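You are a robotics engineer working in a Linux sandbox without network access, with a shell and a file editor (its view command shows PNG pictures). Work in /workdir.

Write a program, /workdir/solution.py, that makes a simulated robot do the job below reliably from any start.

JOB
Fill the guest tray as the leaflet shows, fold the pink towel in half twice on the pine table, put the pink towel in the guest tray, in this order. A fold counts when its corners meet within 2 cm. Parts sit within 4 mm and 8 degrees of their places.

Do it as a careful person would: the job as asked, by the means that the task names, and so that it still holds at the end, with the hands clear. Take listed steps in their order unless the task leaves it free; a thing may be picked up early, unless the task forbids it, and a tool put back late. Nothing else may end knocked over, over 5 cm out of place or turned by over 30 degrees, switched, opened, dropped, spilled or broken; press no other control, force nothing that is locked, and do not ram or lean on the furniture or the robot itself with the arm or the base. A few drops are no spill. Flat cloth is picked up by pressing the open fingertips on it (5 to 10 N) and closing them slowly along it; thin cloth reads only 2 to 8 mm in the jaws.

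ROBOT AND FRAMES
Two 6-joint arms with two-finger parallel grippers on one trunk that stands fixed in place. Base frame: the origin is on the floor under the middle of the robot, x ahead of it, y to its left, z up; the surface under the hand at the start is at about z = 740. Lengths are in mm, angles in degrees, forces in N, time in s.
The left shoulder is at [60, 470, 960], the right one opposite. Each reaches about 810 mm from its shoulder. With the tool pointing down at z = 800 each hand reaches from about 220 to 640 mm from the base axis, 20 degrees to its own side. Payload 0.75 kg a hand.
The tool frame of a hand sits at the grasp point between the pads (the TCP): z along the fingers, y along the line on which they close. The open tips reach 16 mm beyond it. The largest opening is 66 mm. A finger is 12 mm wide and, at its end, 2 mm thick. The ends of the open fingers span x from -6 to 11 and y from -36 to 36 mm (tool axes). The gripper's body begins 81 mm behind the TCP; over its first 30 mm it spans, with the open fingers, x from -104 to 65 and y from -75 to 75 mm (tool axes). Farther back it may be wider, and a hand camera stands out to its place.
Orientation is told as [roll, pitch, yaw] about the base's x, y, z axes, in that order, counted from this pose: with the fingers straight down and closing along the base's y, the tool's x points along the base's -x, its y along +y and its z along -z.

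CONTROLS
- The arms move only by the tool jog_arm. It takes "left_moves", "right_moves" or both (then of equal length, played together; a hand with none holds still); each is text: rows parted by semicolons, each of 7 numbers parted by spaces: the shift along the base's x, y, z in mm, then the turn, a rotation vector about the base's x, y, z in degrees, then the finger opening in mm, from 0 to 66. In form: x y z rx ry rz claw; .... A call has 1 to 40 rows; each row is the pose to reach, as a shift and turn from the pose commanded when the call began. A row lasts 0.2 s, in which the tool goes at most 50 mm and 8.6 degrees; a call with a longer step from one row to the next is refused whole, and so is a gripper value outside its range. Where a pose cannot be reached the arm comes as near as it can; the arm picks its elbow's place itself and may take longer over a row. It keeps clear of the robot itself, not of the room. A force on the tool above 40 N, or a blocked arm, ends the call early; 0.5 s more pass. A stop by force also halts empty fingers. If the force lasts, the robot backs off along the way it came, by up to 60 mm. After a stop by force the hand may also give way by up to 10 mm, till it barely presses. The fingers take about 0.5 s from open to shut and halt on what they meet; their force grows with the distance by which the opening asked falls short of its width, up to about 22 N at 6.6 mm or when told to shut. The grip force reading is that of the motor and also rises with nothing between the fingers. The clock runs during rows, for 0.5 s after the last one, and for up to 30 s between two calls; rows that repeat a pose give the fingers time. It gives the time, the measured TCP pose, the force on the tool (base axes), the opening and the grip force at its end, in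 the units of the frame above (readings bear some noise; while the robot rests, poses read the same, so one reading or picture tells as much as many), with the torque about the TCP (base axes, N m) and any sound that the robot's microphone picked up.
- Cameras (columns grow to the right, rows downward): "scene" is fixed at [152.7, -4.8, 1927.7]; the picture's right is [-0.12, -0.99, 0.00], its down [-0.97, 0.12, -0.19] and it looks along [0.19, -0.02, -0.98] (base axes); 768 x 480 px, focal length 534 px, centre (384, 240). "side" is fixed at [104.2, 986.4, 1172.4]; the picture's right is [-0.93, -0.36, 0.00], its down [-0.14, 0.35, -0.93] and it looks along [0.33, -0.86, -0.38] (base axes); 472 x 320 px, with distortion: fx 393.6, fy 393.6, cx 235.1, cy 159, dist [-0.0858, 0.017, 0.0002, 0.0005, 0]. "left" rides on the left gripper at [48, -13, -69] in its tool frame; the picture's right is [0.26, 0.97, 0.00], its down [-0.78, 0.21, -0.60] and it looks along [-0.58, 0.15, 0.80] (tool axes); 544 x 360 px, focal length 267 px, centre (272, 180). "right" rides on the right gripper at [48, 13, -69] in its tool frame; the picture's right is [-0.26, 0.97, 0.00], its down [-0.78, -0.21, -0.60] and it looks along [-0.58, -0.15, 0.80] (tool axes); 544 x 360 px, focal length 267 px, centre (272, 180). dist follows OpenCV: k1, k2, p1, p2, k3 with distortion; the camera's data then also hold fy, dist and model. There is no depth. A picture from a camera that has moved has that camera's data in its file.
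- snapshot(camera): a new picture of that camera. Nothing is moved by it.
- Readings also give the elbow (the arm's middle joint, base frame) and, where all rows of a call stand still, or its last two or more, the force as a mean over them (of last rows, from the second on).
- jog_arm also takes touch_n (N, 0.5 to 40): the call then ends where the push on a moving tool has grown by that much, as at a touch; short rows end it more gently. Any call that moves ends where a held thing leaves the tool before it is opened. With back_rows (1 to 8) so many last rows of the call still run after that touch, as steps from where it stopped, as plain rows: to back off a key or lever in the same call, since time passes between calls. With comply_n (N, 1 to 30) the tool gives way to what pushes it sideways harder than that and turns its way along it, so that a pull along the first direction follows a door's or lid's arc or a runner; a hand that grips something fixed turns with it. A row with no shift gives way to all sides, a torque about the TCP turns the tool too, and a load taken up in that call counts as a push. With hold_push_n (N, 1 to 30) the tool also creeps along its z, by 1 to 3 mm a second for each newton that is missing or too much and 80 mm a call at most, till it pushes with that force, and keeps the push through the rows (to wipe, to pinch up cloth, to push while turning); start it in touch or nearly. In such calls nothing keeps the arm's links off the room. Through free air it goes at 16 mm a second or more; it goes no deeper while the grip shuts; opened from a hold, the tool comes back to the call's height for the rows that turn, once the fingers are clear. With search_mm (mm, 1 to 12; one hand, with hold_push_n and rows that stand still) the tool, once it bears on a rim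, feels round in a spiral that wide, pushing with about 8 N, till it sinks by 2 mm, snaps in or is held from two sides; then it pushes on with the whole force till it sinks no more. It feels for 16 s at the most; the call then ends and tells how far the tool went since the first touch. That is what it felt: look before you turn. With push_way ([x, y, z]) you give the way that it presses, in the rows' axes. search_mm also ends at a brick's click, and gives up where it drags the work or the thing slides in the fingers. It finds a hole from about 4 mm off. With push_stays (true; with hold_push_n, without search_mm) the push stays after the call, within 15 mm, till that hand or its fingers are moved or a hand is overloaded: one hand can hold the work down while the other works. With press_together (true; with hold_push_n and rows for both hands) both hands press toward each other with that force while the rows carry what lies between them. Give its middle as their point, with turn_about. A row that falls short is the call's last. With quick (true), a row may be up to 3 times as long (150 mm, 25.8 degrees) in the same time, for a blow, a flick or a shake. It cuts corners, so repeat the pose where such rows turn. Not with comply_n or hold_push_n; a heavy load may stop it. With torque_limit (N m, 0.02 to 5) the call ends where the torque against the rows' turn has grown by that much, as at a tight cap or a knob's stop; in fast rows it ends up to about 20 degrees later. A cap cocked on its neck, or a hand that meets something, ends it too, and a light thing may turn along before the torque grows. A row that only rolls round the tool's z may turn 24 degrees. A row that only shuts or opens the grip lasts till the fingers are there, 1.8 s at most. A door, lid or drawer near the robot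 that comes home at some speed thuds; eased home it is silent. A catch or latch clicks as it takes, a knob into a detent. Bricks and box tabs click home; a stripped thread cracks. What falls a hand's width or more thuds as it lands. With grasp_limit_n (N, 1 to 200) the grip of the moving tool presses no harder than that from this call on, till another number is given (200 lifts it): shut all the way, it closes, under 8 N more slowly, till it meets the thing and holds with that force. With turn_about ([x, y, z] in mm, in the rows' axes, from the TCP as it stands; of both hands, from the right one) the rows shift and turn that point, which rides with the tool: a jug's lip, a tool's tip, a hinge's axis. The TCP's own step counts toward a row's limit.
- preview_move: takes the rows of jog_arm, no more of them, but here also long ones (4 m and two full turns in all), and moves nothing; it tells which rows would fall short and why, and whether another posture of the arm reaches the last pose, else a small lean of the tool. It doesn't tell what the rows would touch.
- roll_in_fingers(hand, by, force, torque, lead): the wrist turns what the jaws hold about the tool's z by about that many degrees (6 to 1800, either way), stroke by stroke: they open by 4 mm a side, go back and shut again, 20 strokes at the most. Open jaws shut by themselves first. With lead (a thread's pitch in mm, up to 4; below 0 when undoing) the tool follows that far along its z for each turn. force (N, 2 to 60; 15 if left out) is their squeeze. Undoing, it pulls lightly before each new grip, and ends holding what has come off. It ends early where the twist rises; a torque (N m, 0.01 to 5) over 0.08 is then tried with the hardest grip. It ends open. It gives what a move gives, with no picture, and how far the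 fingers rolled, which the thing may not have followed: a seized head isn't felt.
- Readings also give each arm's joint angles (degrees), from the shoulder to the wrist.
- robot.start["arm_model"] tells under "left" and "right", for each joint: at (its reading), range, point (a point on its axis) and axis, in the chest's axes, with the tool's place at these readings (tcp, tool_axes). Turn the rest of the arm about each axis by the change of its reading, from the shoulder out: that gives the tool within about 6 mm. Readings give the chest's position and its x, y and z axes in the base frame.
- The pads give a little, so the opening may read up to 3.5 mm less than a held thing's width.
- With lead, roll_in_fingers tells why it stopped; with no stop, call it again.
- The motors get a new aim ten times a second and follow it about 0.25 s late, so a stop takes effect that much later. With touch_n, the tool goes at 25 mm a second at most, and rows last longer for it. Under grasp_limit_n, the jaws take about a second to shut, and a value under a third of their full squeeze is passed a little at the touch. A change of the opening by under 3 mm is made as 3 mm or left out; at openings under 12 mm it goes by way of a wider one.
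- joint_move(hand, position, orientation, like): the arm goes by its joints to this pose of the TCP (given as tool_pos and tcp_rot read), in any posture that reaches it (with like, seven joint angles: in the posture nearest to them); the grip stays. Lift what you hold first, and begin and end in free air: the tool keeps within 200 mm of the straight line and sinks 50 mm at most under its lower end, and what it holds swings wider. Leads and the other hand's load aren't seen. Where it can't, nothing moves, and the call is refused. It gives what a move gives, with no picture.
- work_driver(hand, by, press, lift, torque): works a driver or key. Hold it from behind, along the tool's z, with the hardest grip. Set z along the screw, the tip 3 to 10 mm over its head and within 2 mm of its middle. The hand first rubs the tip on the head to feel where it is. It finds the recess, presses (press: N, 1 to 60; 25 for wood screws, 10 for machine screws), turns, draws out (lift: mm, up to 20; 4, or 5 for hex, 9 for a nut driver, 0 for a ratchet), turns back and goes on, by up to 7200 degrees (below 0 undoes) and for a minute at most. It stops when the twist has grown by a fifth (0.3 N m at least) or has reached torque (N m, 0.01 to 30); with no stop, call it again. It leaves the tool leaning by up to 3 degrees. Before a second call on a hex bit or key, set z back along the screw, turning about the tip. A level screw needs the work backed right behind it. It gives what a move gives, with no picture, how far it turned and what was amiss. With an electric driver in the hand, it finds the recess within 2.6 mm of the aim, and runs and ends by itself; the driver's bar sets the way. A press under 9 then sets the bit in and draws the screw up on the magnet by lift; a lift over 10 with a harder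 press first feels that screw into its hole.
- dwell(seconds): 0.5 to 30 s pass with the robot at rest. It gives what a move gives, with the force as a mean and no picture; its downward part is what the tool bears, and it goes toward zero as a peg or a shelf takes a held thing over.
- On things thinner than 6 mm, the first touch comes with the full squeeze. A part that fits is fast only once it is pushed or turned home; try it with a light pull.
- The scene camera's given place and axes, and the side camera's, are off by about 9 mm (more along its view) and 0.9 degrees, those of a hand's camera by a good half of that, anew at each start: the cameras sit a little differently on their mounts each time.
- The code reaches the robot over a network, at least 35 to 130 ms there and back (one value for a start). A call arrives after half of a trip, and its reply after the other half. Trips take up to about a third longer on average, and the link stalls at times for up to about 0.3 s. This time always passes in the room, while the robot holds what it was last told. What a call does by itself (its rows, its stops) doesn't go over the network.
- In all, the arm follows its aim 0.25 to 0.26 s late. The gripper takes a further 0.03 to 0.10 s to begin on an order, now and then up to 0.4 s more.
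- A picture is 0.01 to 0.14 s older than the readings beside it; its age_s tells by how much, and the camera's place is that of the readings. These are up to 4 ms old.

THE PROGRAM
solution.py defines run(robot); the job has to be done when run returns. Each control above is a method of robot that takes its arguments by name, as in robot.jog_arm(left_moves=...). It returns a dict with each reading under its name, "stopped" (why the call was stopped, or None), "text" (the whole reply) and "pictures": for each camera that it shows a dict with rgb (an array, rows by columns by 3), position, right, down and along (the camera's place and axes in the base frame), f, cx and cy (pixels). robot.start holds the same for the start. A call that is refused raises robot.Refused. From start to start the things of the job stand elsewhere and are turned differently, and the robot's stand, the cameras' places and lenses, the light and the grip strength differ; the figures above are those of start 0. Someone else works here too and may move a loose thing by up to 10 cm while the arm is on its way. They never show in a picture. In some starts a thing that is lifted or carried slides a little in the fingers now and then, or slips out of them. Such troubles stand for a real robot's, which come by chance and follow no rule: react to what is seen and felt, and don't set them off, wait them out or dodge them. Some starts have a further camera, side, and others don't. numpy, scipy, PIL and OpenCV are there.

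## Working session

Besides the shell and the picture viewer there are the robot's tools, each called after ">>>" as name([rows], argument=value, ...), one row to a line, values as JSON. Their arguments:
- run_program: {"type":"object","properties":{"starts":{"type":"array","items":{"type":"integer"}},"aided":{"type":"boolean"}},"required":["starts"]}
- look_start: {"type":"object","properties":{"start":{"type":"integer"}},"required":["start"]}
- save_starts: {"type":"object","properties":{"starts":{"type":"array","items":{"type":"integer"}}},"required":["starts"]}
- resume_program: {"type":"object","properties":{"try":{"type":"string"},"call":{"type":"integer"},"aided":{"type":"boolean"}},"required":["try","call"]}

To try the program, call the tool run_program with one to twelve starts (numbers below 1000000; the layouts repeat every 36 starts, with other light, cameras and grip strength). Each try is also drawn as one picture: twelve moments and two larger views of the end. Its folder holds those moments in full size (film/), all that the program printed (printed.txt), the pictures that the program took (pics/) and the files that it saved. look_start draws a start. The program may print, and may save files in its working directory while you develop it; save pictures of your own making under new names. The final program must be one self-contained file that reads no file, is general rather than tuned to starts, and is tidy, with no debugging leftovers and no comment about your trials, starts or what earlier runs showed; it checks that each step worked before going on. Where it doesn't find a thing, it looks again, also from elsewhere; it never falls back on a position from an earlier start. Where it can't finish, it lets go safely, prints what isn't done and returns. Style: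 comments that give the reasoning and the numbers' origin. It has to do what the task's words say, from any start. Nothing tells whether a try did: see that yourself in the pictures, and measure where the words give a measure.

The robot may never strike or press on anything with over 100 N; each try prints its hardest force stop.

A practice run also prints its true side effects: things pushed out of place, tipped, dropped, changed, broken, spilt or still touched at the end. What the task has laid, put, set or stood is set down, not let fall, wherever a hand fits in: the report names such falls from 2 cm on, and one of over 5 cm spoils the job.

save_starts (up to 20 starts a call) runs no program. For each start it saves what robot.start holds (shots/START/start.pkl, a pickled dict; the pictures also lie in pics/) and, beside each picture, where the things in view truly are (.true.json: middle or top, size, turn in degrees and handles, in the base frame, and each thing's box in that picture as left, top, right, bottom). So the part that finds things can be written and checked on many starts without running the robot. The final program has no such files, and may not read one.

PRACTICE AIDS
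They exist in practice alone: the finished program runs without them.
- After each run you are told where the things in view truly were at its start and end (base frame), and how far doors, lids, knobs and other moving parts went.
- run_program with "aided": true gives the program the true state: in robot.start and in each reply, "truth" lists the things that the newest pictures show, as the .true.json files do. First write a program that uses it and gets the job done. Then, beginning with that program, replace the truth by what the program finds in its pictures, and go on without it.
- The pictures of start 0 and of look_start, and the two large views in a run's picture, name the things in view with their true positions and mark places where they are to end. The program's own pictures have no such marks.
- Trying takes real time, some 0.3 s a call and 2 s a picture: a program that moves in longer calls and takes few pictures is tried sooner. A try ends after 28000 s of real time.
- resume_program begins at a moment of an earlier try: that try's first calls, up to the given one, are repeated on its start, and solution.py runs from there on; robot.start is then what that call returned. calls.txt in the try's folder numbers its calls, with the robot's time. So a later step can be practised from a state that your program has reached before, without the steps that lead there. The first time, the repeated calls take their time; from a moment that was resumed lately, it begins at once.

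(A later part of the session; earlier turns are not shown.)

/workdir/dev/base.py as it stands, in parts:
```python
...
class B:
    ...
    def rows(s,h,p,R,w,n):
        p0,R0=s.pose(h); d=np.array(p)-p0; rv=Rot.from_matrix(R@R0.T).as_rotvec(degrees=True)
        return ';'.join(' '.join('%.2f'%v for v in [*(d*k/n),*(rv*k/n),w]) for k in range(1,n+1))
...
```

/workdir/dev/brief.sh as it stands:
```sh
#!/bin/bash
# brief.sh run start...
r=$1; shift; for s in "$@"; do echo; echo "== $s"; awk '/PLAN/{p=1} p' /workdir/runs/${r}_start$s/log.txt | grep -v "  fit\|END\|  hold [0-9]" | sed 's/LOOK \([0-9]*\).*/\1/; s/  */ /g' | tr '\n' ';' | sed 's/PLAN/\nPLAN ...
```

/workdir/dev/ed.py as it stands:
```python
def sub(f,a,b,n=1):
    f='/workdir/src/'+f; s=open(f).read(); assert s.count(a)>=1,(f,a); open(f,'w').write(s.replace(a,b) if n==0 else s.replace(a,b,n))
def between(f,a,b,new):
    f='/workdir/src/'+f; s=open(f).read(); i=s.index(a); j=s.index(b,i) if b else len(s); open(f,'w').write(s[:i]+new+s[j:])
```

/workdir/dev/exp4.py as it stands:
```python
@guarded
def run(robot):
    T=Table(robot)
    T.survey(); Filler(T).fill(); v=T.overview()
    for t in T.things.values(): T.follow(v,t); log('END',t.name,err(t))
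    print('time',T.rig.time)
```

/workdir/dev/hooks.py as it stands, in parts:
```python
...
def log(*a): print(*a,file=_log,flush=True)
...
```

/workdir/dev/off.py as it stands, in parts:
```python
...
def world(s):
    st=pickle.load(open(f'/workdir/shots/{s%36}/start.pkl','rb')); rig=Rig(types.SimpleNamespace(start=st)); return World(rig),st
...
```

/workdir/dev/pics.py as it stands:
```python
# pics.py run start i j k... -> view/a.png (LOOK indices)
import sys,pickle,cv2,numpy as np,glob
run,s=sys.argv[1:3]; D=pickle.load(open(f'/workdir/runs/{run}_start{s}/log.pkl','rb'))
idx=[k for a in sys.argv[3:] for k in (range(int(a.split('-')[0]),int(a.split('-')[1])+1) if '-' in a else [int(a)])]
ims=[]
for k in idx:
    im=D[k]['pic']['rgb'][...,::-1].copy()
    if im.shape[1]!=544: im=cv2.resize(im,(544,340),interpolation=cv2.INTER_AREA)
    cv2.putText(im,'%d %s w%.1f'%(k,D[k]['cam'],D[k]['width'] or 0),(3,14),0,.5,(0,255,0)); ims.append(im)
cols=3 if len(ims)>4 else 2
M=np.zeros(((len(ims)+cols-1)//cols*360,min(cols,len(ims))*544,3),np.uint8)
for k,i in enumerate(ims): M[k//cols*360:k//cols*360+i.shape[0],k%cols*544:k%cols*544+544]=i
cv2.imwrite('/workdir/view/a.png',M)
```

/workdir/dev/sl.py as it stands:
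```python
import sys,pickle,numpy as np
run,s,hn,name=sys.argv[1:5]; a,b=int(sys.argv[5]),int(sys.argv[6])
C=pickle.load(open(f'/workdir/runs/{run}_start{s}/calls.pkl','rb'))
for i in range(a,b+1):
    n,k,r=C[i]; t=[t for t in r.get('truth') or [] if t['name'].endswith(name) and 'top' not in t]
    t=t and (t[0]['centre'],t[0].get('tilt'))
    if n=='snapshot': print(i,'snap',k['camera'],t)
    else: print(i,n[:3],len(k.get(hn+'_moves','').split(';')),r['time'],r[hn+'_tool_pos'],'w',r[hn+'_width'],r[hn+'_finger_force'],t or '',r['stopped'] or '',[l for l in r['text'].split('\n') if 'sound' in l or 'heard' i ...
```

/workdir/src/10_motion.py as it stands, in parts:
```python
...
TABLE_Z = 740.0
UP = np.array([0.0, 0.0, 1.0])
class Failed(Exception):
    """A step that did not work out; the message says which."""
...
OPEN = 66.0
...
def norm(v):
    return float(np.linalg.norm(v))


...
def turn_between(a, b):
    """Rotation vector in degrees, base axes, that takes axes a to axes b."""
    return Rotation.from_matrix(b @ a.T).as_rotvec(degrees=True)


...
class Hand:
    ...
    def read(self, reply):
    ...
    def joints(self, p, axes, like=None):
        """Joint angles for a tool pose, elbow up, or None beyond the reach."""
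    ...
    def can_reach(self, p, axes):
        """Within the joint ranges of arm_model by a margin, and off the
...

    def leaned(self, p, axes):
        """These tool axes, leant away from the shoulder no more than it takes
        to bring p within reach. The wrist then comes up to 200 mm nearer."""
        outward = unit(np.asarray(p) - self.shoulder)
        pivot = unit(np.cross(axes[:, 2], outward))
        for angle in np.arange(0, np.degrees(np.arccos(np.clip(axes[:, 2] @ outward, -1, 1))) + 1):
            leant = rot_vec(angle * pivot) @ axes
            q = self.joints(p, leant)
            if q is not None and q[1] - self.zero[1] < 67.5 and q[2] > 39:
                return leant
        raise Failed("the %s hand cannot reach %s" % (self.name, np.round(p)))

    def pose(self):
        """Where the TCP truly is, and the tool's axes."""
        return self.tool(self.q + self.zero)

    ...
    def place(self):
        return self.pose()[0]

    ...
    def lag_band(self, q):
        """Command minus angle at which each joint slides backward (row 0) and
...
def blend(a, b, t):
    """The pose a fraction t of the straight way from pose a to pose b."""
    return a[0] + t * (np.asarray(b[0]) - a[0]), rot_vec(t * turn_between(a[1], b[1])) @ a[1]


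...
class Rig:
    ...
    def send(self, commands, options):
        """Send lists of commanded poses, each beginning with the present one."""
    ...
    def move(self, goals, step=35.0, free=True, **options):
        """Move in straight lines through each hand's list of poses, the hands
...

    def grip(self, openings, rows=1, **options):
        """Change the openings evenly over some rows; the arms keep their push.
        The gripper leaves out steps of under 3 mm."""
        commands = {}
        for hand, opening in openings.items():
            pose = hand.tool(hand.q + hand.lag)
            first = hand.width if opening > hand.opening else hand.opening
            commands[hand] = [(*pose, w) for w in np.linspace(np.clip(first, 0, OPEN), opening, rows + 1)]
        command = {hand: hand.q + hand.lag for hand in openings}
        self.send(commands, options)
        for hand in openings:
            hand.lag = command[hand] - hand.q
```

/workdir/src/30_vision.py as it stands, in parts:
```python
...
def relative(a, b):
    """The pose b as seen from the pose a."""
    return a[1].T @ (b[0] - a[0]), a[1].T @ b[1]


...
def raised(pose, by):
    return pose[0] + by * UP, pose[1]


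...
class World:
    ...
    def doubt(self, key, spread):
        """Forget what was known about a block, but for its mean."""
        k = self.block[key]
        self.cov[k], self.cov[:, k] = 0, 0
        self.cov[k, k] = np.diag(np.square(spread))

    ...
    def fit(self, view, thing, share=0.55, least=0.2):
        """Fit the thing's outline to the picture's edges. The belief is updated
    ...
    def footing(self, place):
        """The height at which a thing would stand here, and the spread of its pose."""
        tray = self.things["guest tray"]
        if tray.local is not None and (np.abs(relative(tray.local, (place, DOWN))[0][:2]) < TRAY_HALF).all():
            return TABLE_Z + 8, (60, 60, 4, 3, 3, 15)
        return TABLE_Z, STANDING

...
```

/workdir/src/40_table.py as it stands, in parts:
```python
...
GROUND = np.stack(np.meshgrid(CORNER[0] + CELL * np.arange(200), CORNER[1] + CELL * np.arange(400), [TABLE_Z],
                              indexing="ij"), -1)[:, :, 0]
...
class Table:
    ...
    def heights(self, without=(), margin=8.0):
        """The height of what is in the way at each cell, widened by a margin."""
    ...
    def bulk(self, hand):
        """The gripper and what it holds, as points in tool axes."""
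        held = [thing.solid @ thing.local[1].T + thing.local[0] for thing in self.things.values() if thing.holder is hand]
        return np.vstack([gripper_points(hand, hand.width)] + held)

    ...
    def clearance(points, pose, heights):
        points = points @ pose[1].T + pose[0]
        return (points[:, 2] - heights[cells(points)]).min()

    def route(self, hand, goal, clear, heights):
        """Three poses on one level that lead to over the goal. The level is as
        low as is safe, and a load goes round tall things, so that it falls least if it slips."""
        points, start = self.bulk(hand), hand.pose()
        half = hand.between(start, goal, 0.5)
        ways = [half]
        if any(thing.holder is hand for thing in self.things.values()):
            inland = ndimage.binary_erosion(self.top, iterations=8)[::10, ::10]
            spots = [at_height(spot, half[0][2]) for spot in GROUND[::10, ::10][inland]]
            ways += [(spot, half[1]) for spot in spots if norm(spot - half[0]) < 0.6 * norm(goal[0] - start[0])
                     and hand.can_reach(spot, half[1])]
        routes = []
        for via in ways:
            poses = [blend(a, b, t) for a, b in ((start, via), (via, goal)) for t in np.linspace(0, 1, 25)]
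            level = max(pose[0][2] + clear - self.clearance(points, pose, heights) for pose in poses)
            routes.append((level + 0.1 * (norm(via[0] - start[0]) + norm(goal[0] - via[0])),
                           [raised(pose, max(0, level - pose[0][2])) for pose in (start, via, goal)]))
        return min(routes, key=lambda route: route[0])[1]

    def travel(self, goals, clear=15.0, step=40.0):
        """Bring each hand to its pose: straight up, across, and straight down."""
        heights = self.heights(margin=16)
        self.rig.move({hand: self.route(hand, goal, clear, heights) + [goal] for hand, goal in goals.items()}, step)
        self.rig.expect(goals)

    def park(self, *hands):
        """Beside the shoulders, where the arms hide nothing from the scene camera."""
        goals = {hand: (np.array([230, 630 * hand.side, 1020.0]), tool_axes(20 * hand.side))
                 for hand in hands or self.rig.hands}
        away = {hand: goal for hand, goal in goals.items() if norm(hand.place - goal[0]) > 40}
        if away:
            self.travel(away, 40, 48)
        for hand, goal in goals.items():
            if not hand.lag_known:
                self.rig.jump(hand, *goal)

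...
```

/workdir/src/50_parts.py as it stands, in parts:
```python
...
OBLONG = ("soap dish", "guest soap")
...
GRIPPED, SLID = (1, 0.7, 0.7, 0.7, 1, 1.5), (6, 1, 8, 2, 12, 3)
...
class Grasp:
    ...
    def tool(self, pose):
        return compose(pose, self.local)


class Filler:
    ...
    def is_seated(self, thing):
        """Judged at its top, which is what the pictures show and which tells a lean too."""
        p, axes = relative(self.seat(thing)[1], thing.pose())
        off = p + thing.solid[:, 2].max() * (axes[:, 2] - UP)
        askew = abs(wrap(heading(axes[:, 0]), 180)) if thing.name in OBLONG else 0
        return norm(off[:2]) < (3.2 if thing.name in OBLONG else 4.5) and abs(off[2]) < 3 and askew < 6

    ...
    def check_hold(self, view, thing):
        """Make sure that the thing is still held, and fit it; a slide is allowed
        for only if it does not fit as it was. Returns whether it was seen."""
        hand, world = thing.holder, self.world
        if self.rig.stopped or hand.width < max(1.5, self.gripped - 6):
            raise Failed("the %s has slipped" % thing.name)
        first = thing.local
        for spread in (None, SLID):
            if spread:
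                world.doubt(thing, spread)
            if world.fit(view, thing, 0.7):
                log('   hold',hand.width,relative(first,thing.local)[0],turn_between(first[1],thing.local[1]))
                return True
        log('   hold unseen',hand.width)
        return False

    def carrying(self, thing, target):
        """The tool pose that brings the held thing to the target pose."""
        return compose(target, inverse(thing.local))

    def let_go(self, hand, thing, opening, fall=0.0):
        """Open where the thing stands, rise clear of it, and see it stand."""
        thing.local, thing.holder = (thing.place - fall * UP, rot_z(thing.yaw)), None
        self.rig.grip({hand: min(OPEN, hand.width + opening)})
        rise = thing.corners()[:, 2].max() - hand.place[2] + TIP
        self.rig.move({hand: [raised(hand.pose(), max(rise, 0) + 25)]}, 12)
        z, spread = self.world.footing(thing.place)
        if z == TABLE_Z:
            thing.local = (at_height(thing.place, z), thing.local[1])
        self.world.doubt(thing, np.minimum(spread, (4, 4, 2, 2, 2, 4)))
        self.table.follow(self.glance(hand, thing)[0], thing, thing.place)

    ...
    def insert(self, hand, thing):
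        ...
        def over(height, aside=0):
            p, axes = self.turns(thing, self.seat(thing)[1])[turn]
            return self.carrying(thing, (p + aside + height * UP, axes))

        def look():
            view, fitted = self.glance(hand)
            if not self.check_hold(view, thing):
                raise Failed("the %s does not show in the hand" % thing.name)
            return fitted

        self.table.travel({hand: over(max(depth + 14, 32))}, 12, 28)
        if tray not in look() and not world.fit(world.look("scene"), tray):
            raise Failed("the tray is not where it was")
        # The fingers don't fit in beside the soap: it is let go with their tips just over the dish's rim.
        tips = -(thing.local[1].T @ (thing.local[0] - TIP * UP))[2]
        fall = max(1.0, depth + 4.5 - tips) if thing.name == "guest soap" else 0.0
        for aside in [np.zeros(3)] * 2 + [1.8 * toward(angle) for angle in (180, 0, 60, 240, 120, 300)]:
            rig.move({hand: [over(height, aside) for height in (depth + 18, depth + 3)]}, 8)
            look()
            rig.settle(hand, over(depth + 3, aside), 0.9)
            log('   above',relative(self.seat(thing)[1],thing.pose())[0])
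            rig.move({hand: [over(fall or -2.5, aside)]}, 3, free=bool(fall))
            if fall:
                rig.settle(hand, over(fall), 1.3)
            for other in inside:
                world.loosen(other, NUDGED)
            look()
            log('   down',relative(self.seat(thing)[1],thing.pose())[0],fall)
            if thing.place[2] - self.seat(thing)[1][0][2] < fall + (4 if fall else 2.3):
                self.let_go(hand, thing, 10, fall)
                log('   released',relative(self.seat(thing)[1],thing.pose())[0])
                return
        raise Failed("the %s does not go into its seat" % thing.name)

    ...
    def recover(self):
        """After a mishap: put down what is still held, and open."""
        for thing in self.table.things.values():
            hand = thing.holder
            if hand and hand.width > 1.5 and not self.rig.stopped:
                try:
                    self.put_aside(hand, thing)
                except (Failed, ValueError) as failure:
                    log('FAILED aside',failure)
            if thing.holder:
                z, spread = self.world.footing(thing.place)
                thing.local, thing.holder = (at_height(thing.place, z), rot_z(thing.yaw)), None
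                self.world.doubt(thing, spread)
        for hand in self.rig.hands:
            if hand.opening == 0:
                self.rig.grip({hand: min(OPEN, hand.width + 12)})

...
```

View /workdir/view/a.png

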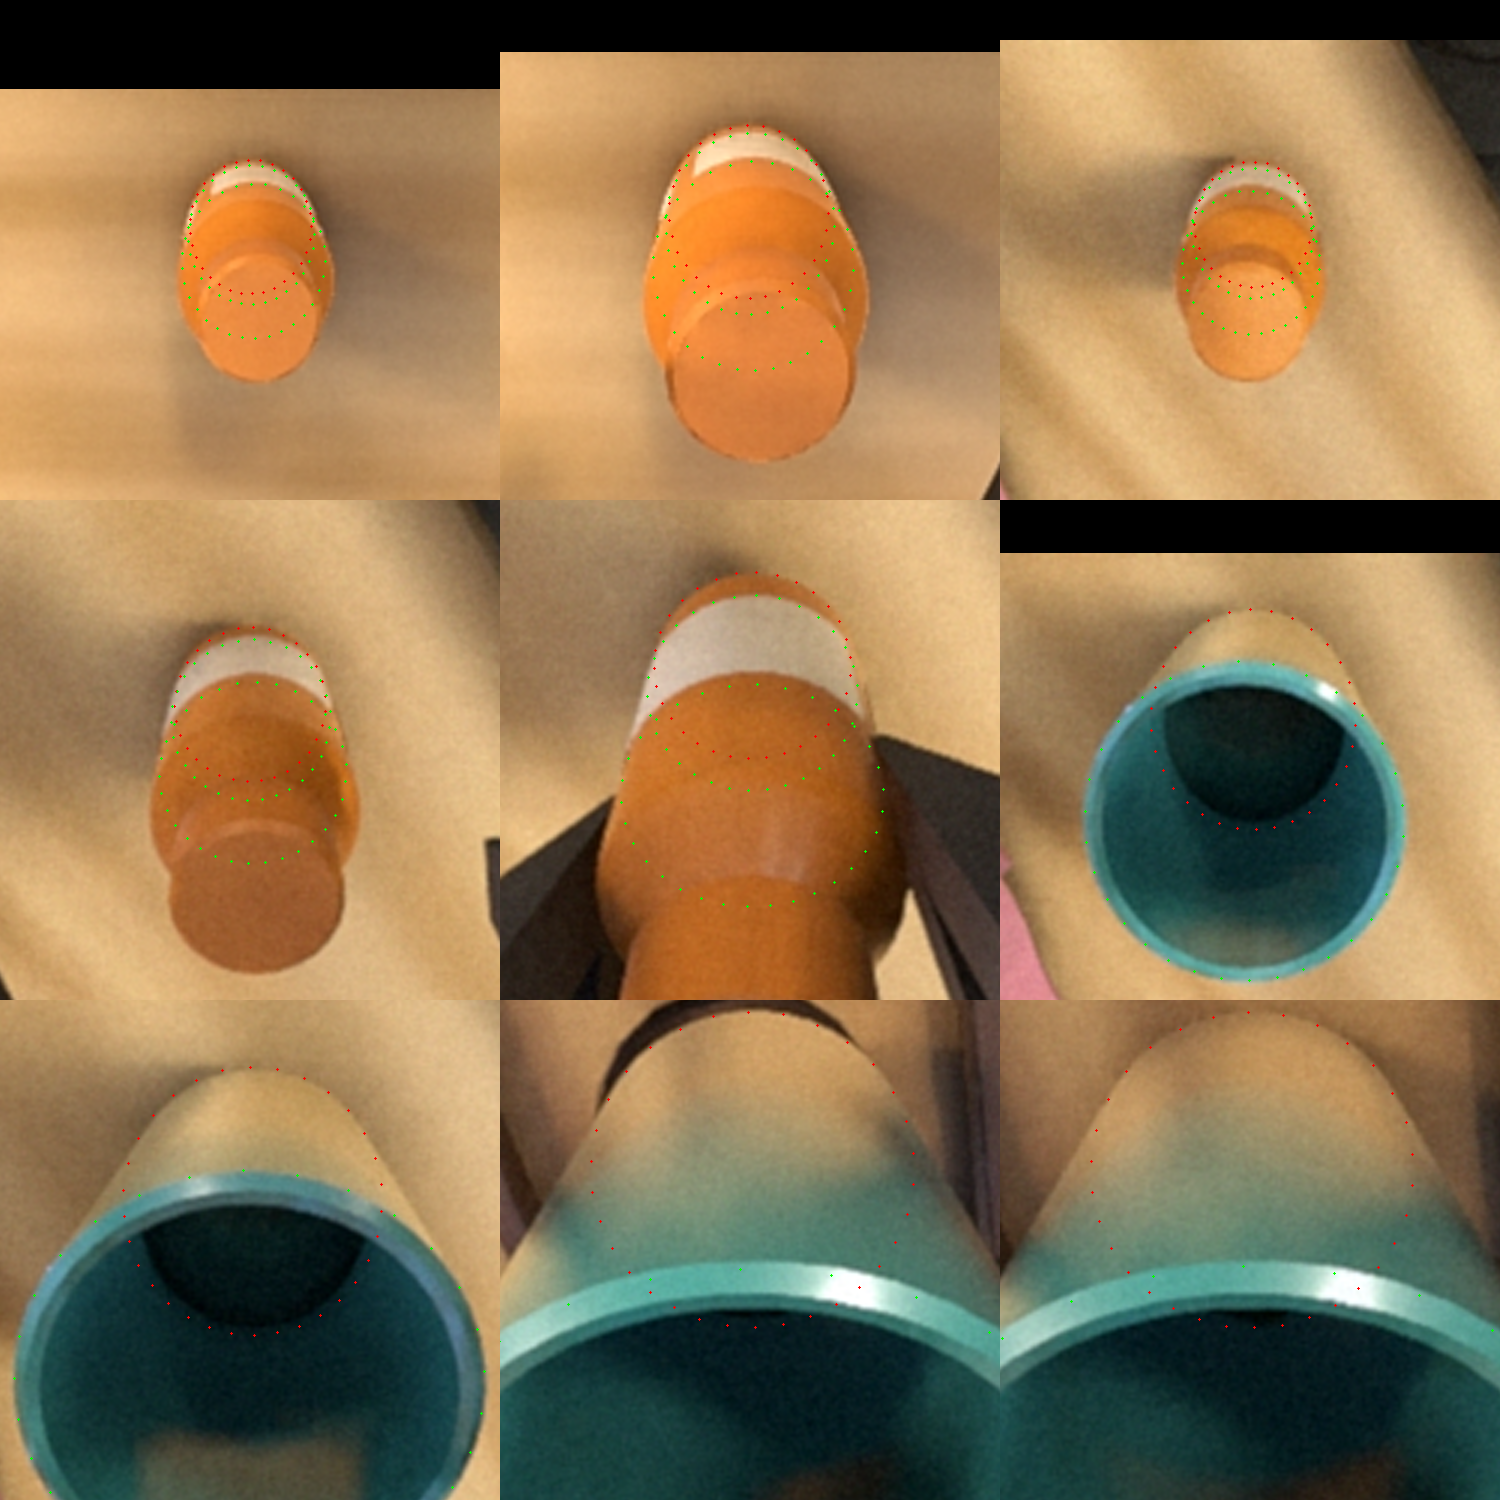

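```bash
cd /workdir && python3 - <<'EOF'
exec(open('dev/ed.py').read())
f='10_motion.py'
between(f,'    def grip(self',None,'''    def grip(self, openings, rows=1, relax=False, **options):
        """Change the openings evenly over some rows. The arms keep their push or,
        to relax, give it up. The gripper leaves out steps of under 3 mm."""
        commands, ends = {}, {}
        for hand, opening in openings.items():
            ends[hand] = hand.q + (hand.lag_band(hand.q).mean(0) if relax else hand.lag)
            first = np.clip(hand.width if opening > hand.opening else hand.opening, 0, OPEN)
            commands[hand] = [(*hand.tool(hand.q + hand.lag), hand.opening)] + [(*hand.tool(ends[hand]), hand.opening)] * relax
            commands[hand] += [(*hand.tool(ends[hand]), w) for w in np.linspace(first, opening, rows + 1)[1:]]
        self.send(commands, options)
        for hand, command in ends.items():
            hand.lag, hand.lag_known = (np.zeros(6), False) if self.stopped else (command - hand.q, hand.lag_known)
''')
sub(f,'''    def leaned(self, p, axes):''','''    def can_pass(self, p, axes):
        """Whether rows may lead through this pose. Near a straight wrist the arm would flip over."""
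        q = self.joints(p, axes)
        return q is None or bool(q[2] < 165 and abs(q[3]) < 110 and q[4] > 9)

    def leaned(self, p, axes):''')
f='40_table.py'
between(f,'    def route(self','    def travel(self','''    def route(self, hand, goal, clear, heights):
        """Three poses on one level that lead to over the goal. The level is as
        low as is safe, and a load goes round tall things, so that it falls least if it slips."""
        points, start = self.bulk(hand), hand.pose()
        half = hand.between(start, goal, 0.5)

        def through(via):
            poses = [blend(a, b, t) for a, b in ((start, via), (via, goal)) for t in np.linspace(0, 1, 25)]
            level = max(pose[0][2] + clear - self.clearance(points, pose, heights) for pose in poses)
            poses = [raised(pose, max(0, level - pose[0][2])) for pose in poses]
            awkward = sum(not hand.can_pass(*pose) for pose in poses[2:-2:3])
            return level + 0.1 * (norm(via[0] - start[0]) + norm(goal[0] - via[0])) + 1000 * awkward, [poses[0], poses[25], poses[-1]]

        routes = [through(half)]
        if routes[0][0] > 1500 or any(thing.holder is hand for thing in self.things.values()):
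            spots = GROUND[::10, ::10][ndimage.binary_erosion(self.top, iterations=8)[::10, ::10]] + (half[0][2] - TABLE_Z) * UP
            routes += [through((spot, half[1])) for spot in spots
                       if norm(spot - half[0]) < 0.6 * norm(goal[0] - start[0]) and hand.can_reach(spot, half[1])]
        return min(routes, key=lambda route: route[0])[1]

''')
sub(f,'''            self.travel(away, 40, 48)
        for hand, goal in goals.items():
            if not hand.lag_known:
''','''            heights = self.heights(margin=16)
            self.rig.move({hand: self.route(hand, goal, 40, heights) + [goal] for hand, goal in away.items()}, 48)
        for hand, goal in goals.items():
            if not hand.lag_known or norm(hand.place - goal[0]) > 40 or abs(hand.q[3]) > 90:
''')
f='50_parts.py'
sub(f,'''        return norm(off[:2]) < (3.2 if thing.name in OBLONG else 4.5) and abs(off[2]) < 3 and askew < 6''',
'''        # A round thing has 1.5 mm of play in its pocket; on the rim, its top would be 8 mm off or more.
        return max(norm(off[:2]), abs(off[2])) < (3.2 if thing.name in OBLONG else 5) and askew < 6''')
between(f,'        first = thing.local\n','    def carrying','''        first, cov = thing.local, world.cov.copy()
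        for spread in (None, SLID):
            if spread:
                world.doubt(thing, spread)
            if world.fit(view, thing, 0.7):
                log('   hold',hand.width,relative(first,thing.local)[0],turn_between(first[1],thing.local[1]))
                return
        # Reflections can spoil part of the outline, and a wall grip hides most of it.
        world.cov = cov
        world.fit(view, thing, 0.4)
        log('   hold unseen',hand.width)

''')
sub(f,'''for only if it does not fit as it was. Returns whether it was seen."""''','''for only if it does not fit as it was."""''')
sub(f,'''            if not self.check_hold(view, thing):
                raise Failed("the %s does not show in the hand" % thing.name)
''','''            self.check_hold(view, thing)
''')
sub(f,'''        if tray not in look() and not world.fit(world.look("scene"), tray):
            raise Failed("the tray is not where it was")
''','''        if not set(inside) & set(look()):
            view = world.look("scene")
            if not any(world.fit(view, other) for other in inside):
                raise Failed("the tray is not where it was")
''')
sub(f,'''< fall + (4 if fall else 2.3):
                self.let_go(hand, thing, 10, fall)''','''< fall + (2.3 if thing.name == "soap dish" else 4):
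                self.let_go(hand, thing, 7, fall)''')
sub(f,'''self.rig.grip({hand: min(OPEN, hand.width + opening)})
        rise''','''self.rig.grip({hand: min(OPEN, hand.width + opening)}, relax=not fall)
        rise''')
sub(f,'''            if thing.holder:
                z, spread = self.world.footing(thing.place)
''','''            if thing.holder:
                z, spread = self.world.footing(thing.place)
                if hand.width > 1.5 and thing.upright and not self.rig.stopped:
                    self.rig.move({hand: [raised(hand.pose(), z - thing.place[2])]}, 6, free=False)
''')
EOF
dev/build.sh dev/exp4.py; cat dev/exp1.py | cut -c1-200
```

```text
def lean(hand,p,yaw=None,least=0):
    yaw=hand.bearing(p) if yaw is None else yaw
    for t in range(least,95,3):
        if hand.can_reach(p,tool_axes(yaw,t)): return tool_axes(yaw,t)
    raise Failed('reach %s'%p)
def run(robot):
    g=Rig(robot); L,R=g.left,g.right
    R.zero=np.array([0.43,-0.11,-0.13,-1.46,1.06,1.11])
    def see(*cams):
        for c in cams: r=robot.snapshot(camera=c)
        t=truth(r); log('t',g.time,'towel',t and (t['own_corners'],t['lies_open']),'L',L.place,L.width,'R',R.place,R.width); return np.array(t['own_corners']) if t else None
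    def go(goals,**k):
        g.move(goals,**k)
        for h,p in goals.items(): log(h.name,'err',h.place-p[-1][0],'lag',h.lag,'F',h.force,g.stopped)
    def pinch(h,p,axes,press=10):
        z=TABLE_Z+TIP*-axes[2,2]+6*np.hypot(*axes[:2,2])
        go({h:[(at_height(p,z+70),axes),(at_height(p,z+25),axes)]}); g.settle({h:(at_height(p,z+25),axes)})
        go({h:[(at_height(p,z-press),axes)]},step=10,free=False); see(h.name)
        g.grip({h:0},8); log('width',h.width,h.place); see(h.name)
    c=np.array(truth(robot.start)['own_corners']); mid=np.array(truth(robot.start)['centre'])
    g.jump(L,np.array([330,500,1050.]),tool_axes(0,0)); g.jump(R,np.array([400,-100,1000.]),tool_axes(40,20))
    p=c[2]+unit(mid-c[2])*18; a=lean(R,at_height(p,750))
    go({R:[(at_height(p,900),a)]})
    pinch(R,p,a)
    top=np.array([420,30,1290.]); go({R:[(at_height(p,950),a),(top,lean(R,top,least=60))]})
    robot.dwell(seconds=1); see('left','side','scene')
    q=np.array([400,-150,800.]); go({R:[(np.array([380,150,1240.]),tool_axes(60,90)),(np.array([380,60,1100.]),tool_axes(60,60)),(np.array([400,-100,850.]),tool_axes(55,30)),(q,tool_axes(55,30))]},ste
    c=see('left','side','scene')
    p=c[0]+unit(q-c[0])*[1,1,0]*18; a=lean(L,at_height(p,750),-75)
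    go({L:[(at_height(p,900),a)]}); pinch(L,p,a)
    hl,hr=np.array([480,350,1080.]),np.array([480,-130,1080.])
    go({L:[(at_height(p,900),a),(hl,tool_axes(-75,30))],R:[(at_height(q,900),R.axes),(hr,tool_axes(60,35))]})
    see('side','scene')
    go({L:[(hl+[0,15,0],L.axes)],R:[(hr-[0,15,0],R.axes)]},step=5); see('side','scene')
    go({L:[(np.array([500,400,980.]),tool_axes(-75,20)),(np.array([270,400,775.]),tool_axes(-75,0))],R:[(np.array([500,-90,980.]),tool_axes(60,35)),(np.array([270,-90,785.]),tool_axes(70,10))]},step=2
    see('side','scene')
```

>>> run_program(starts=[2,11,4,6,7,9,10,12], aided=true)

```text
start 2: the program ran to its end; ended at 306 s after 198 calls; force stops 0; side effects: none; picture: runs/016_start2/film.png
truly, at the start (base frame, mm): soap dish middle [579.0, 332.0, 750.0], turned 101.0 degrees; guest soap middle [470.0, 318.0, 752.0], turned -23.0 degrees; tumbler middle [351.0, 276.0, 784.0], turned -65.0 degrees; guest lotion middle [641.0, 166.0, 780.0], turned -140.0 degrees; guest shampoo middle [705.0, 189.0, 780.0], turned -28.0 degrees; pink towel middle [450.0, 8.0, 763.0], its own corners [[340.0, -23.0, 743.0], [440.0, -69.0, 743.0], [593.0, -93.0, 743.0], [356.0, -8.0, 791.0]], 26% lying open; pine table top [565.0, -50.0, 740.0], turned -90.0 degrees; guest tray top [395.0, -288.0, 745.0], turned -90.0 degrees; guest tray middle [395.0, -335.0, 752.0], turned -90.0 degrees
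truly, at the end (base frame, mm): soap dish middle [332.0, -493.0, 755.0], turned -90.0 degrees; guest soap middle [332.0, -494.0, 761.0], turned 89.0 degrees; tumbler middle [499.0, -496.0, 789.0], turned -81.0 degrees; guest lotion middle [326.0, 217.0, 780.0], turned 173.0 degrees; guest shampoo middle [263.0, -693.0, 755.0], turned -134.0 degrees; pink towel middle [450.0, 8.0, 763.0], its own corners [[340.0, -23.0, 743.0], [440.0, -69.0, 743.0], [593.0, -93.0, 743.0], [356.0, -8.0, 791.0]], 26% lying open; pine table top [565.0, -50.0, 740.0], turned -90.0 degrees; guest tray top [412.0, -352.0, 745.0], turned -91.0 degrees; guest tray middle [411.0, -399.0, 752.0], turned -91.0 degrees
FAILED the guest shampoo is not in its place: no way was found to take it to the tray

start 11: the program ran to its end; ended at 336 s after 223 calls; force stops 0; side effects: none; picture: runs/016_start11/film.png
truly, at the start (base frame, mm): soap dish middle [422.0, 241.0, 750.0], turned -94.0 degrees; guest soap middle [464.0, 489.0, 752.0], turned 149.0 degrees; tumbler middle [542.0, 189.0, 784.0], turned -94.0 degrees; guest lotion middle [351.0, 309.0, 780.0], turned 138.0 degrees; guest shampoo middle [559.0, 289.0, 780.0], turned 134.0 degrees; pink towel middle [459.0, -15.0, 762.0], its own corners [[350.0, -48.0, 743.0], [449.0, -90.0, 743.0], [609.0, -107.0, 743.0], [364.0, -36.0, 792.0]], 28% lying open; pine table top [565.0, -50.0, 740.0], turned -90.0 degrees; guest tray top [395.0, -288.0, 745.0], turned -90.0 degrees; guest tray middle [395.0, -335.0, 752.0], turned -90.0 degrees
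truly, at the end (base frame, mm): soap dish middle [317.0, -432.0, 755.0], turned 90.0 degrees; guest soap middle [317.0, -432.0, 761.0], turned -93.0 degrees; tumbler middle [485.0, -432.0, 789.0], turned 155.0 degrees; guest lotion middle [408.0, -412.0, 784.0], turned 109.0 degrees; guest shampoo middle [409.0, -454.0, 784.0], turned 11.0 degrees; pink towel middle [459.0, -15.0, 762.0], its own corners [[350.0, -48.0, 743.0], [449.0, -90.0, 743.0], [609.0, -107.0, 743.0], [364.0, -36.0, 792.0]], 28% lying open; pine table top [565.0, -50.0, 740.0], turned -90.0 degrees; guest tray top [396.0, -291.0, 745.0], turned -90.0 degrees; guest tray middle [396.0, -338.0, 752.0], turned -90.0 degrees
time 335.4

start 4: the program ran to its end; ended at 337 s after 225 calls; force stops 0; side effects: none; picture: runs/016_start4/film.png
truly, at the start (base frame, mm): soap dish middle [551.0, 453.0, 750.0], turned 176.0 degrees; guest soap middle [316.0, 325.0, 752.0], turned 105.0 degrees; tumbler middle [638.0, 233.0, 784.0], turned 129.0 degrees; guest lotion middle [389.0, 279.0, 780.0], turned -3.0 degrees; guest shampoo middle [430.0, 379.0, 780.0], turned -54.0 degrees; pink towel middle [373.0, 56.0, 760.0], its own corners [[255.0, 74.0, 743.0], [342.0, -9.0, 743.0], [492.0, -76.0, 743.0], [277.0, 60.0, 775.0]], 29% lying open; pine table top [565.0, 0.0, 740.0], turned -90.0 degrees; guest tray top [395.0, -238.0, 745.0], turned -90.0 degrees; guest tray middle [395.0, -285.0, 752.0], turned -90.0 degrees
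truly, at the end (base frame, mm): soap dish middle [318.0, -381.0, 755.0], turned -90.0 degrees; guest soap middle [316.0, -382.0, 761.0], turned -88.0 degrees; tumbler middle [484.0, -382.0, 789.0], turned 39.0 degrees; guest lotion middle [407.0, -359.0, 784.0], turned -9.0 degrees; guest shampoo middle [408.0, -402.0, 784.0], turned -166.0 degrees; pink towel middle [373.0, 56.0, 760.0], its own corners [[255.0, 74.0, 743.0], [342.0, -9.0, 743.0], [492.0, -76.0, 743.0], [277.0, 60.0, 775.0]], 29% lying open; pine table top [565.0, 0.0, 740.0], turned -90.0 degrees; guest tray top [395.0, -238.0, 745.0], turned -90.0 degrees; guest tray middle [395.0, -285.0, 752.0], turned -90.0 degrees
time 336.7

start 6: the program ran to its end; ended at 473 s after 329 calls; force stops 0; side effects: none; picture: runs/016_start6/film.png
truly, at the start (base frame, mm): soap dish middle [654.0, 171.0, 750.0], turned -135.0 degrees; guest soap middle [427.0, 270.0, 752.0], turned 16.0 degrees; tumbler middle [703.0, 428.0, 784.0], turned -175.0 degrees; guest lotion middle [391.0, 538.0, 780.0], turned 104.0 degrees; guest shampoo middle [459.0, 412.0, 780.0], turned 170.0 degrees; pink towel middle [422.0, 75.0, 761.0], its own corners [[304.0, 38.0, 743.0], [414.0, -2.0, 743.0], [576.0, -14.0, 747.0], [328.0, 52.0, 785.0]], 28% lying open; pine table top [565.0, 0.0, 740.0], turned -90.0 degrees; guest tray top [395.0, -238.0, 745.0], turned -90.0 degrees; guest tray middle [395.0, -285.0, 752.0], turned -90.0 degrees
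truly, at the end (base frame, mm): soap dish middle [318.0, -379.0, 755.0], turned -90.0 degrees; guest soap middle [317.0, -378.0, 761.0], turned -89.0 degrees; tumbler middle [481.0, -382.0, 792.0], turned 69.0 degrees; guest lotion middle [407.0, -360.0, 784.0], turned 82.0 degrees; guest shampoo middle [408.0, -401.0, 784.0], turned 53.0 degrees; pink towel middle [422.0, 75.0, 761.0], its own corners [[304.0, 38.0, 743.0], [414.0, -2.0, 743.0], [576.0, -14.0, 747.0], [328.0, 52.0, 785.0]], 28% lying open; pine table top [565.0, 0.0, 740.0], turned -90.0 degrees; guest tray top [395.0, -238.0, 745.0], turned -90.0 degrees
time 472.0

start 7: the program ran to its end; ended at 355 s after 242 calls; force stops 0; side effects: none; picture: runs/016_start7/film.png
truly, at the start (base frame, mm): soap dish middle [499.0, 442.0, 750.0], turned 77.0 degrees; guest soap middle [341.0, 387.0, 752.0], turned 7.0 degrees; tumbler middle [638.0, 513.0, 784.0], turned 89.0 degrees; guest lotion middle [339.0, 515.0, 780.0], turned -90.0 degrees; guest shampoo middle [276.0, 421.0, 780.0], turned 64.0 degrees; pink towel middle [404.0, 92.0, 759.0], its own corners [[292.0, 125.0, 743.0], [365.0, 35.0, 743.0], [524.0, -40.0, 743.0], [308.0, 100.0, 789.0]], 28% lying open; pine table top [565.0, 50.0, 740.0], turned -90.0 degrees; guest tray top [395.0, -188.0, 745.0], turned -90.0 degrees; guest tray middle [395.0, -235.0, 752.0], turned -90.0 degrees; leaflet middle [696.0, -243.0, 873.0], turned -90.0 degrees
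truly, at the end (base frame, mm): soap dish middle [316.0, -330.0, 755.0], turned -91.0 degrees; guest soap middle [315.0, -331.0, 761.0], turned -90.0 degrees; tumbler middle [484.0, -332.0, 790.0], turned 10.0 degrees; guest lotion middle [406.0, -309.0, 784.0], turned -161.0 degrees; guest shampoo middle [407.0, -352.0, 784.0], turned -31.0 degrees; pink towel middle [404.0, 92.0, 759.0], its own corners [[292.0, 125.0, 743.0], [365.0, 35.0, 743.0], [524.0, -40.0, 743.0], [308.0, 100.0, 789.0]], 28% lying open; pine table top [565.0, 50.0, 740.0], turned -90.0 degrees; guest tray top [395.0, -188.0, 745.0], turned -90.0 degrees
time 354.5

start 9: the program ran to its end; ended at 265 s after 187 calls; force stops 0; side effects: none; picture: runs/016_start9/film.png
truly, at the start (base frame, mm): soap dish middle [343.0, 332.0, 750.0], turned 120.0 degrees; guest soap middle [460.0, 273.0, 752.0], turned 13.0 degrees; tumbler middle [580.0, 172.0, 784.0], turned 54.0 degrees; guest lotion middle [520.0, 100.0, 780.0], turned 3.0 degrees; guest shampoo middle [354.0, 156.0, 780.0], turned 180.0 degrees; pink towel middle [494.0, -70.0, 761.0], its own corners [[411.0, -148.0, 743.0], [507.0, -143.0, 747.0], [657.0, -103.0, 744.0], [426.0, -133.0, 801.0]], 27% lying open; pine table top [615.0, -100.0, 740.0], turned -90.0 degrees; guest tray top [445.0, -338.0, 745.0], turned -90.0 degrees
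truly, at the end (base frame, mm): soap dish middle [367.0, -480.0, 755.0], turned 90.0 degrees; guest soap middle [366.0, -481.0, 761.0], turned -89.0 degrees; tumbler middle [535.0, -480.0, 789.0], turned -86.0 degrees; guest lotion middle [520.0, 100.0, 780.0], turned 3.0 degrees; guest shampoo middle [427.0, -499.0, 771.0], turned -27.0 degrees; pink towel middle [494.0, -70.0, 761.0], its own corners [[411.0, -148.0, 743.0], [507.0, -143.0, 747.0], [657.0, -103.0, 744.0], [426.0, -133.0, 801.0]], 27% lying open; pine table top [615.0, -100.0, 740.0], turned -90.0 degrees; guest tray top [445.0, -338.0, 745.0], turned -90.0 degrees; guest tray middle [445.0, -385.0, 752.0], turned -90.0 degrees
FAILED the guest shampoo is not in its place: no way was found to take it to the tray

start 10: the program ran to its end; ended at 360 s after 241 calls; force stops 0; side effects: none; picture: runs/016_start10/film.png
truly, at the start (base frame, mm): soap dish middle [520.0, 258.0, 750.0], turned -17.0 degrees; guest soap middle [521.0, 474.0, 752.0], turned -128.0 degrees; tumbler middle [651.0, 465.0, 784.0], turned -172.0 degrees; guest lotion middle [362.0, 330.0, 780.0], turned 31.0 degrees; guest shampoo middle [613.0, 313.0, 780.0], turned -31.0 degrees; pink towel middle [408.0, 81.0, 761.0], its own corners [[297.0, 76.0, 743.0], [391.0, 5.0, 743.0], [535.0, -41.0, 745.0], [322.0, 79.0, 798.0]], 26% lying open; pine table top [565.0, 0.0, 740.0], turned -90.0 degrees; guest tray top [395.0, -238.0, 745.0], turned -90.0 degrees; guest tray middle [395.0, -285.0, 752.0], turned -90.0 degrees
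truly, at the end (base frame, mm): soap dish middle [318.0, -378.0, 755.0], turned -90.0 degrees; guest soap middle [319.0, -376.0, 761.0], turned 89.0 degrees; tumbler middle [484.0, -380.0, 789.0], turned 119.0 degrees; guest lotion middle [409.0, -356.0, 784.0], turned -21.0 degrees; guest shampoo middle [407.0, -399.0, 784.0], turned -136.0 degrees; pink towel middle [408.0, 81.0, 761.0], its own corners [[297.0, 76.0, 743.0], [391.0, 5.0, 743.0], [535.0, -41.0, 745.0], [322.0, 79.0, 798.0]], 26% lying open; pine table top [565.0, 0.0, 740.0], turned -90.0 degrees; guest tray top [397.0, -235.0, 745.0], turned -90.0 degrees
time 359.2

start 12: the program ran to its end; ended at 388 s after 285 calls; force stops 0; side effects: none; picture: runs/016_start12/film.png
truly, at the start (base frame, mm): soap dish middle [312.0, 226.0, 750.0], turned 83.0 degrees; guest soap middle [443.0, 241.0, 752.0], turned 177.0 degrees; tumbler middle [329.0, 445.0, 784.0], turned 156.0 degrees; guest lotion middle [571.0, 270.0, 780.0], turned 135.0 degrees; guest shampoo middle [536.0, 478.0, 780.0], turned 159.0 degrees; pink towel middle [471.0, 81.0, 762.0], its own corners [[363.0, 92.0, 743.0], [439.0, 12.0, 743.0], [592.0, -51.0, 743.0], [380.0, 84.0, 805.0]], 26% lying open; pine table top [565.0, 0.0, 740.0], turned -90.0 degrees; guest tray top [395.0, -238.0, 745.0], turned -90.0 degrees; guest tray middle [395.0, -285.0, 752.0], turned -90.0 degrees
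truly, at the end (base frame, mm): soap dish middle [319.0, -382.0, 755.0], turned -90.0 degrees; guest soap middle [318.0, -380.0, 761.0], turned 91.0 degrees; tumbler middle [485.0, -382.0, 789.0], turned 61.0 degrees; guest lotion middle [407.0, -361.0, 784.0], turned 128.0 degrees; guest shampoo middle [409.0, -403.0, 784.0], turned -126.0 degrees; pink towel middle [471.0, 81.0, 762.0], its own corners [[363.0, 92.0, 743.0], [439.0, 12.0, 743.0], [592.0, -51.0, 743.0], [380.0, 84.0, 805.0]], 26% lying open; pine table top [565.0, 0.0, 740.0], turned -90.0 degrees; guest tray top [396.0, -238.0, 745.0], turned -90.0 degrees
time 387.7
```

```bash
cd /workdir; python3 dev/endcheck.py 016; dev/brief.sh 016 2 11 4 6 7 9 10 12 | grep "==\|FAILED\|STOP\|UNSEEN\|LYING\|down.*down" | sed 's/the commanded pose is now the measured one//g; s/FAILED stopped[^;]*;//' | cut -c1-300
```

```text
start2  dish 1/0  bler 0/0  mpoo 237/-29  tion 697/-4  soap 1.0/0/-1deg  tray moved 66  plans  9  fails  13  t  280.8
start4  dish 1/0  bler 1/0  mpoo 1/0  tion 0/0  soap 2.2/0/2deg  tray moved 0  plans  11  fails  1  t  336.7
start6  dish 3/0  bler 3/3  mpoo 3/0  tion 1/0  soap 1.4/0/1deg  tray moved 1  plans  14  fails  0  t  472.0
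start7  dish 1/0  bler 1/1  mpoo 1/0  tion 1/0  soap 1.4/0/1deg  tray moved 0  plans  12  fails  2  t  354.5
start9  dish 1/0  bler 1/0  mpoo 30/-13  tion 563/-4  soap 1.4/0/1deg  tray moved 0  plans  9  fails  14  t  257.7
start10  dish 1/0  bler 3/0  mpoo 2/0  tion 0/0  soap 2.2/0/-1deg  tray moved 4  plans  11  fails  1  t  359.2
start11  dish 2/0  bler 2/0  mpoo 2/0  tion 0/0  soap 0.0/0/-3deg  tray moved 3  plans  11  fails  2  t  335.4
start12  dish 1/0  bler 1/0  mpoo 1/0  tion 2/0  soap 2.2/0/1deg  tray moved 1  plans  11  fails  1  t  387.7
== 2
PLAN guest shampoo right tilt 0 w 30 spot None ;72;FAILED the guest shampoo has slipped;73; hold unseen 19.7;75;FAILED no way was found to take it to the tray;76;FAILED no way was found to take it to the tray;77;FAILED no way was found to take it to the tray;78;FAILED no way was found to take it to 
== 11
PLAN guest soap left tilt 0 w 40 spot [244. 24. 740.] ;29;STOP stopped in row 28 (left hand): the held thing left the tool; ; ;30;
PLAN tumbler right tilt 0 w 56 spot None ;48;STOP stopped in row 8 (right hand): the held thing left the tool; ; ;49;
== 4
PLAN soap dish left tilt 0 w 56 spot [264. -40. 740.] ;13;FAILED the soap dish is not where it was;14;
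== 6
PLAN tumbler right tilt 8 w 56 spot None ;86; above [-0.4 0.6 9.5];87; down [-0.1 -0.2 4.6] 0.0;88; above [ 0.1 -0.5 10.4];89; down [ 2.6 -1.1 5.6] 0.0;90; above [-2.4 0.1 10.3];91; down [ 2.6 -0.1 3.6] 0.0;92; released [-3.3 -0.4 4.6];94;
== 7
PLAN tumbler right tilt 0 w 56 spot None ;50;STOP stopped in row 6 (right hand): the held thing left the tool; ; ;51;
PLAN guest shampoo right tilt 0 w 30 spot None ;69;STOP stopped in row 4 (right hand): the held thing left the tool; ; ;70;
== 9
PLAN guest shampoo right tilt 0 w 30 spot None ;65;FAILED the guest shampoo is not where it was;66;
PLAN guest shampoo right tilt 0 w 30 spot None ;67;FAILED the guest shampoo has been moved;68;FAILED no way was found to take it to the tray;69;FAILED no way was found to take it to the tray;70;FAILED no way was found to take it to the tray;71;FAILED no way was found to take it to the tray;72;FAILED
== 10
PLAN soap dish left tilt 0 w 56 spot [268. -16. 740.] ;14;STOP stopped in row 6 (left hand): the held thing left the tool; ; ;15;
== 12
PLAN soap dish right tilt 0 w 56 spot None ;22; above [-0.7 0.2 10.2];23; down [ 0.4 -1.7 2.7] 0.0;24; above [ 0.4 0.5 10.7];25; down [-1.6 -0.7 2.9] 0.0;26; above [-1.6 -0.6 10.1];27; down [-1.7 -0.7 2.8] 0.0;28; above [1.6 0.7 8.9];29; down [ 2.4 -0.4 3.9] 0.0;30; above [ 0.6 1.5 11.5];31; down [0
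```

```bash
cd /workdir && dev/brief.sh 016 9 | sed -n '9,11p' | cut -c1-250; python3 dev/sl.py 016 9 right shampoo 157 172 | cut -c1-120; awk '/LOOK 91 /{p=1} /LOOK 95 /{p=0} p' runs/016_start6/log.txt | grep -v "soap\|lotion\|shampoo"; python3 dev/pics.py 016 9 61 62 63 64 65 67
```

```text
PLAN tumbler right tilt 0 w 56 spot None ;52; above [-0.3 0.8 9.6];53; down [0.4 0.2 1.1] 0.0;54; released [0.8 0.9 1.3];56;
PLAN guest shampoo right tilt 32 w 30 spot None ;61; above [ 6.8 -3.7 14.1];62; down [-1.7 0.7 2.3] 0.0;63; released [-1.7 0.7 2.2];64;
PLAN guest shampoo right tilt 0 w 30 spot None ;65;FAILED the guest shampoo is not where it was;66;
157 snap right ([461.0, -504.0, 818.0], 1)
158 jog 3 230.4 [452.7, -508.5, 814.0] w 28.5 31.9 ([454.0, -500.0, 794.0], 3)  []
159 snap right ([454.0, -500.0, 794.0], 3)
160 jog 5 232.3 [462.5, -511.7, 820.5] w 28.5 32.4 ([464.0, -503.0, 800.0], 4)  []
161 jog 5 233.9 [452.2, -507.3, 814.5] w 28.5 32.0 ([453.0, -498.0, 795.0], 4)  []
162 jog 5 235.4 [463.1, -512.7, 821.9] w 28.5 32.9 ([465.0, -504.0, 802.0], 4)  []
163 jog 6 237.2 [455.1, -509.8, 809.9] w 28.5 32.3 ([457.0, -500.0, 791.0], 4)  []
164 snap right ([457.0, -500.0, 791.0], 4)
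165 jog 2 238.8 [455.9, -508.9, 808.8] w 35.5 0.0 ([427.0, -499.0, 771.0], 83)  []
166 jog 5 240.4 [453.4, -507.0, 860.8] w 35.5 0.1 ([427.0, -499.0, 771.0], 83)  []
167 snap right ([427.0, -499.0, 771.0], 83)
168 jog 16 244.5 [230.0, -628.4, 1011.8] w 35.5 0.0 ([427.0, -499.0, 771.0], 83)  []
169 snap scene ([427.0, -499.0, 771.0], 83)
170 jog 10 247.9 [453.7, -490.8, 907.5] w 55.5 0.1 ([427.0, -499.0, 771.0], 83)  []
171 snap right ([427.0, -499.0, 771.0], 83)
172 jog 10 251.2 [229.7, -628.1, 1011.6] w 55.5 0.1 ([427.0, -499.0, 771.0], 83)  []
LOOK 91 right t=337.8 call 243
   fit guest tray False 16/26/117 chi 4.0 sd 0.21 
   fit tumbler False 17/39/70 chi 35.2 sd 0.99 
   fit tumbler True 29/37/70 chi 0.4 sd 0.56 err [ 7.6 -6.1 -1.7] tilt 0.9/8
   hold 53.5 [ 1.8 -2.7 -1.6] [-0.2  2.1  0.2]
   down [ 2.6 -0.1  3.6] 0.0
LOOK 92 right t=341.3 call 246
   fit guest tray False 37/37/81 chi 0.1 sd 0.15 
   fit tumbler True 52/57/70 chi 12.4 sd 0.61 err [ 5.4 -6.9  0.1] tilt 6.2/9
   released [-3.3 -0.4  4.6]
LOOK 93 scene t=344.4 call 248
   fit guest tray True 129/129/257 chi 0.1 sd 0.20 err [ 2.4 -5.8 -0.5] yaw -0.5 tilt 0.3/0
   fit tumbler True 29/34/34 chi 5.3 sd 0.24 err [ 3.8 -6.8 -0.8] tilt 6.5/9
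LOOK 94 scene t=344.4 call 249
   fit guest tray True 129/129/257 chi 0.1 sd 0.22 err [ 2.6 -5.7 -0.5] yaw -0.4 tilt 0.3/0
   fit tumbler True 29/33/34 chi 3.2 sd 0.32 err [ 3.6 -6.8 -1. ] tilt 6.7/9
```

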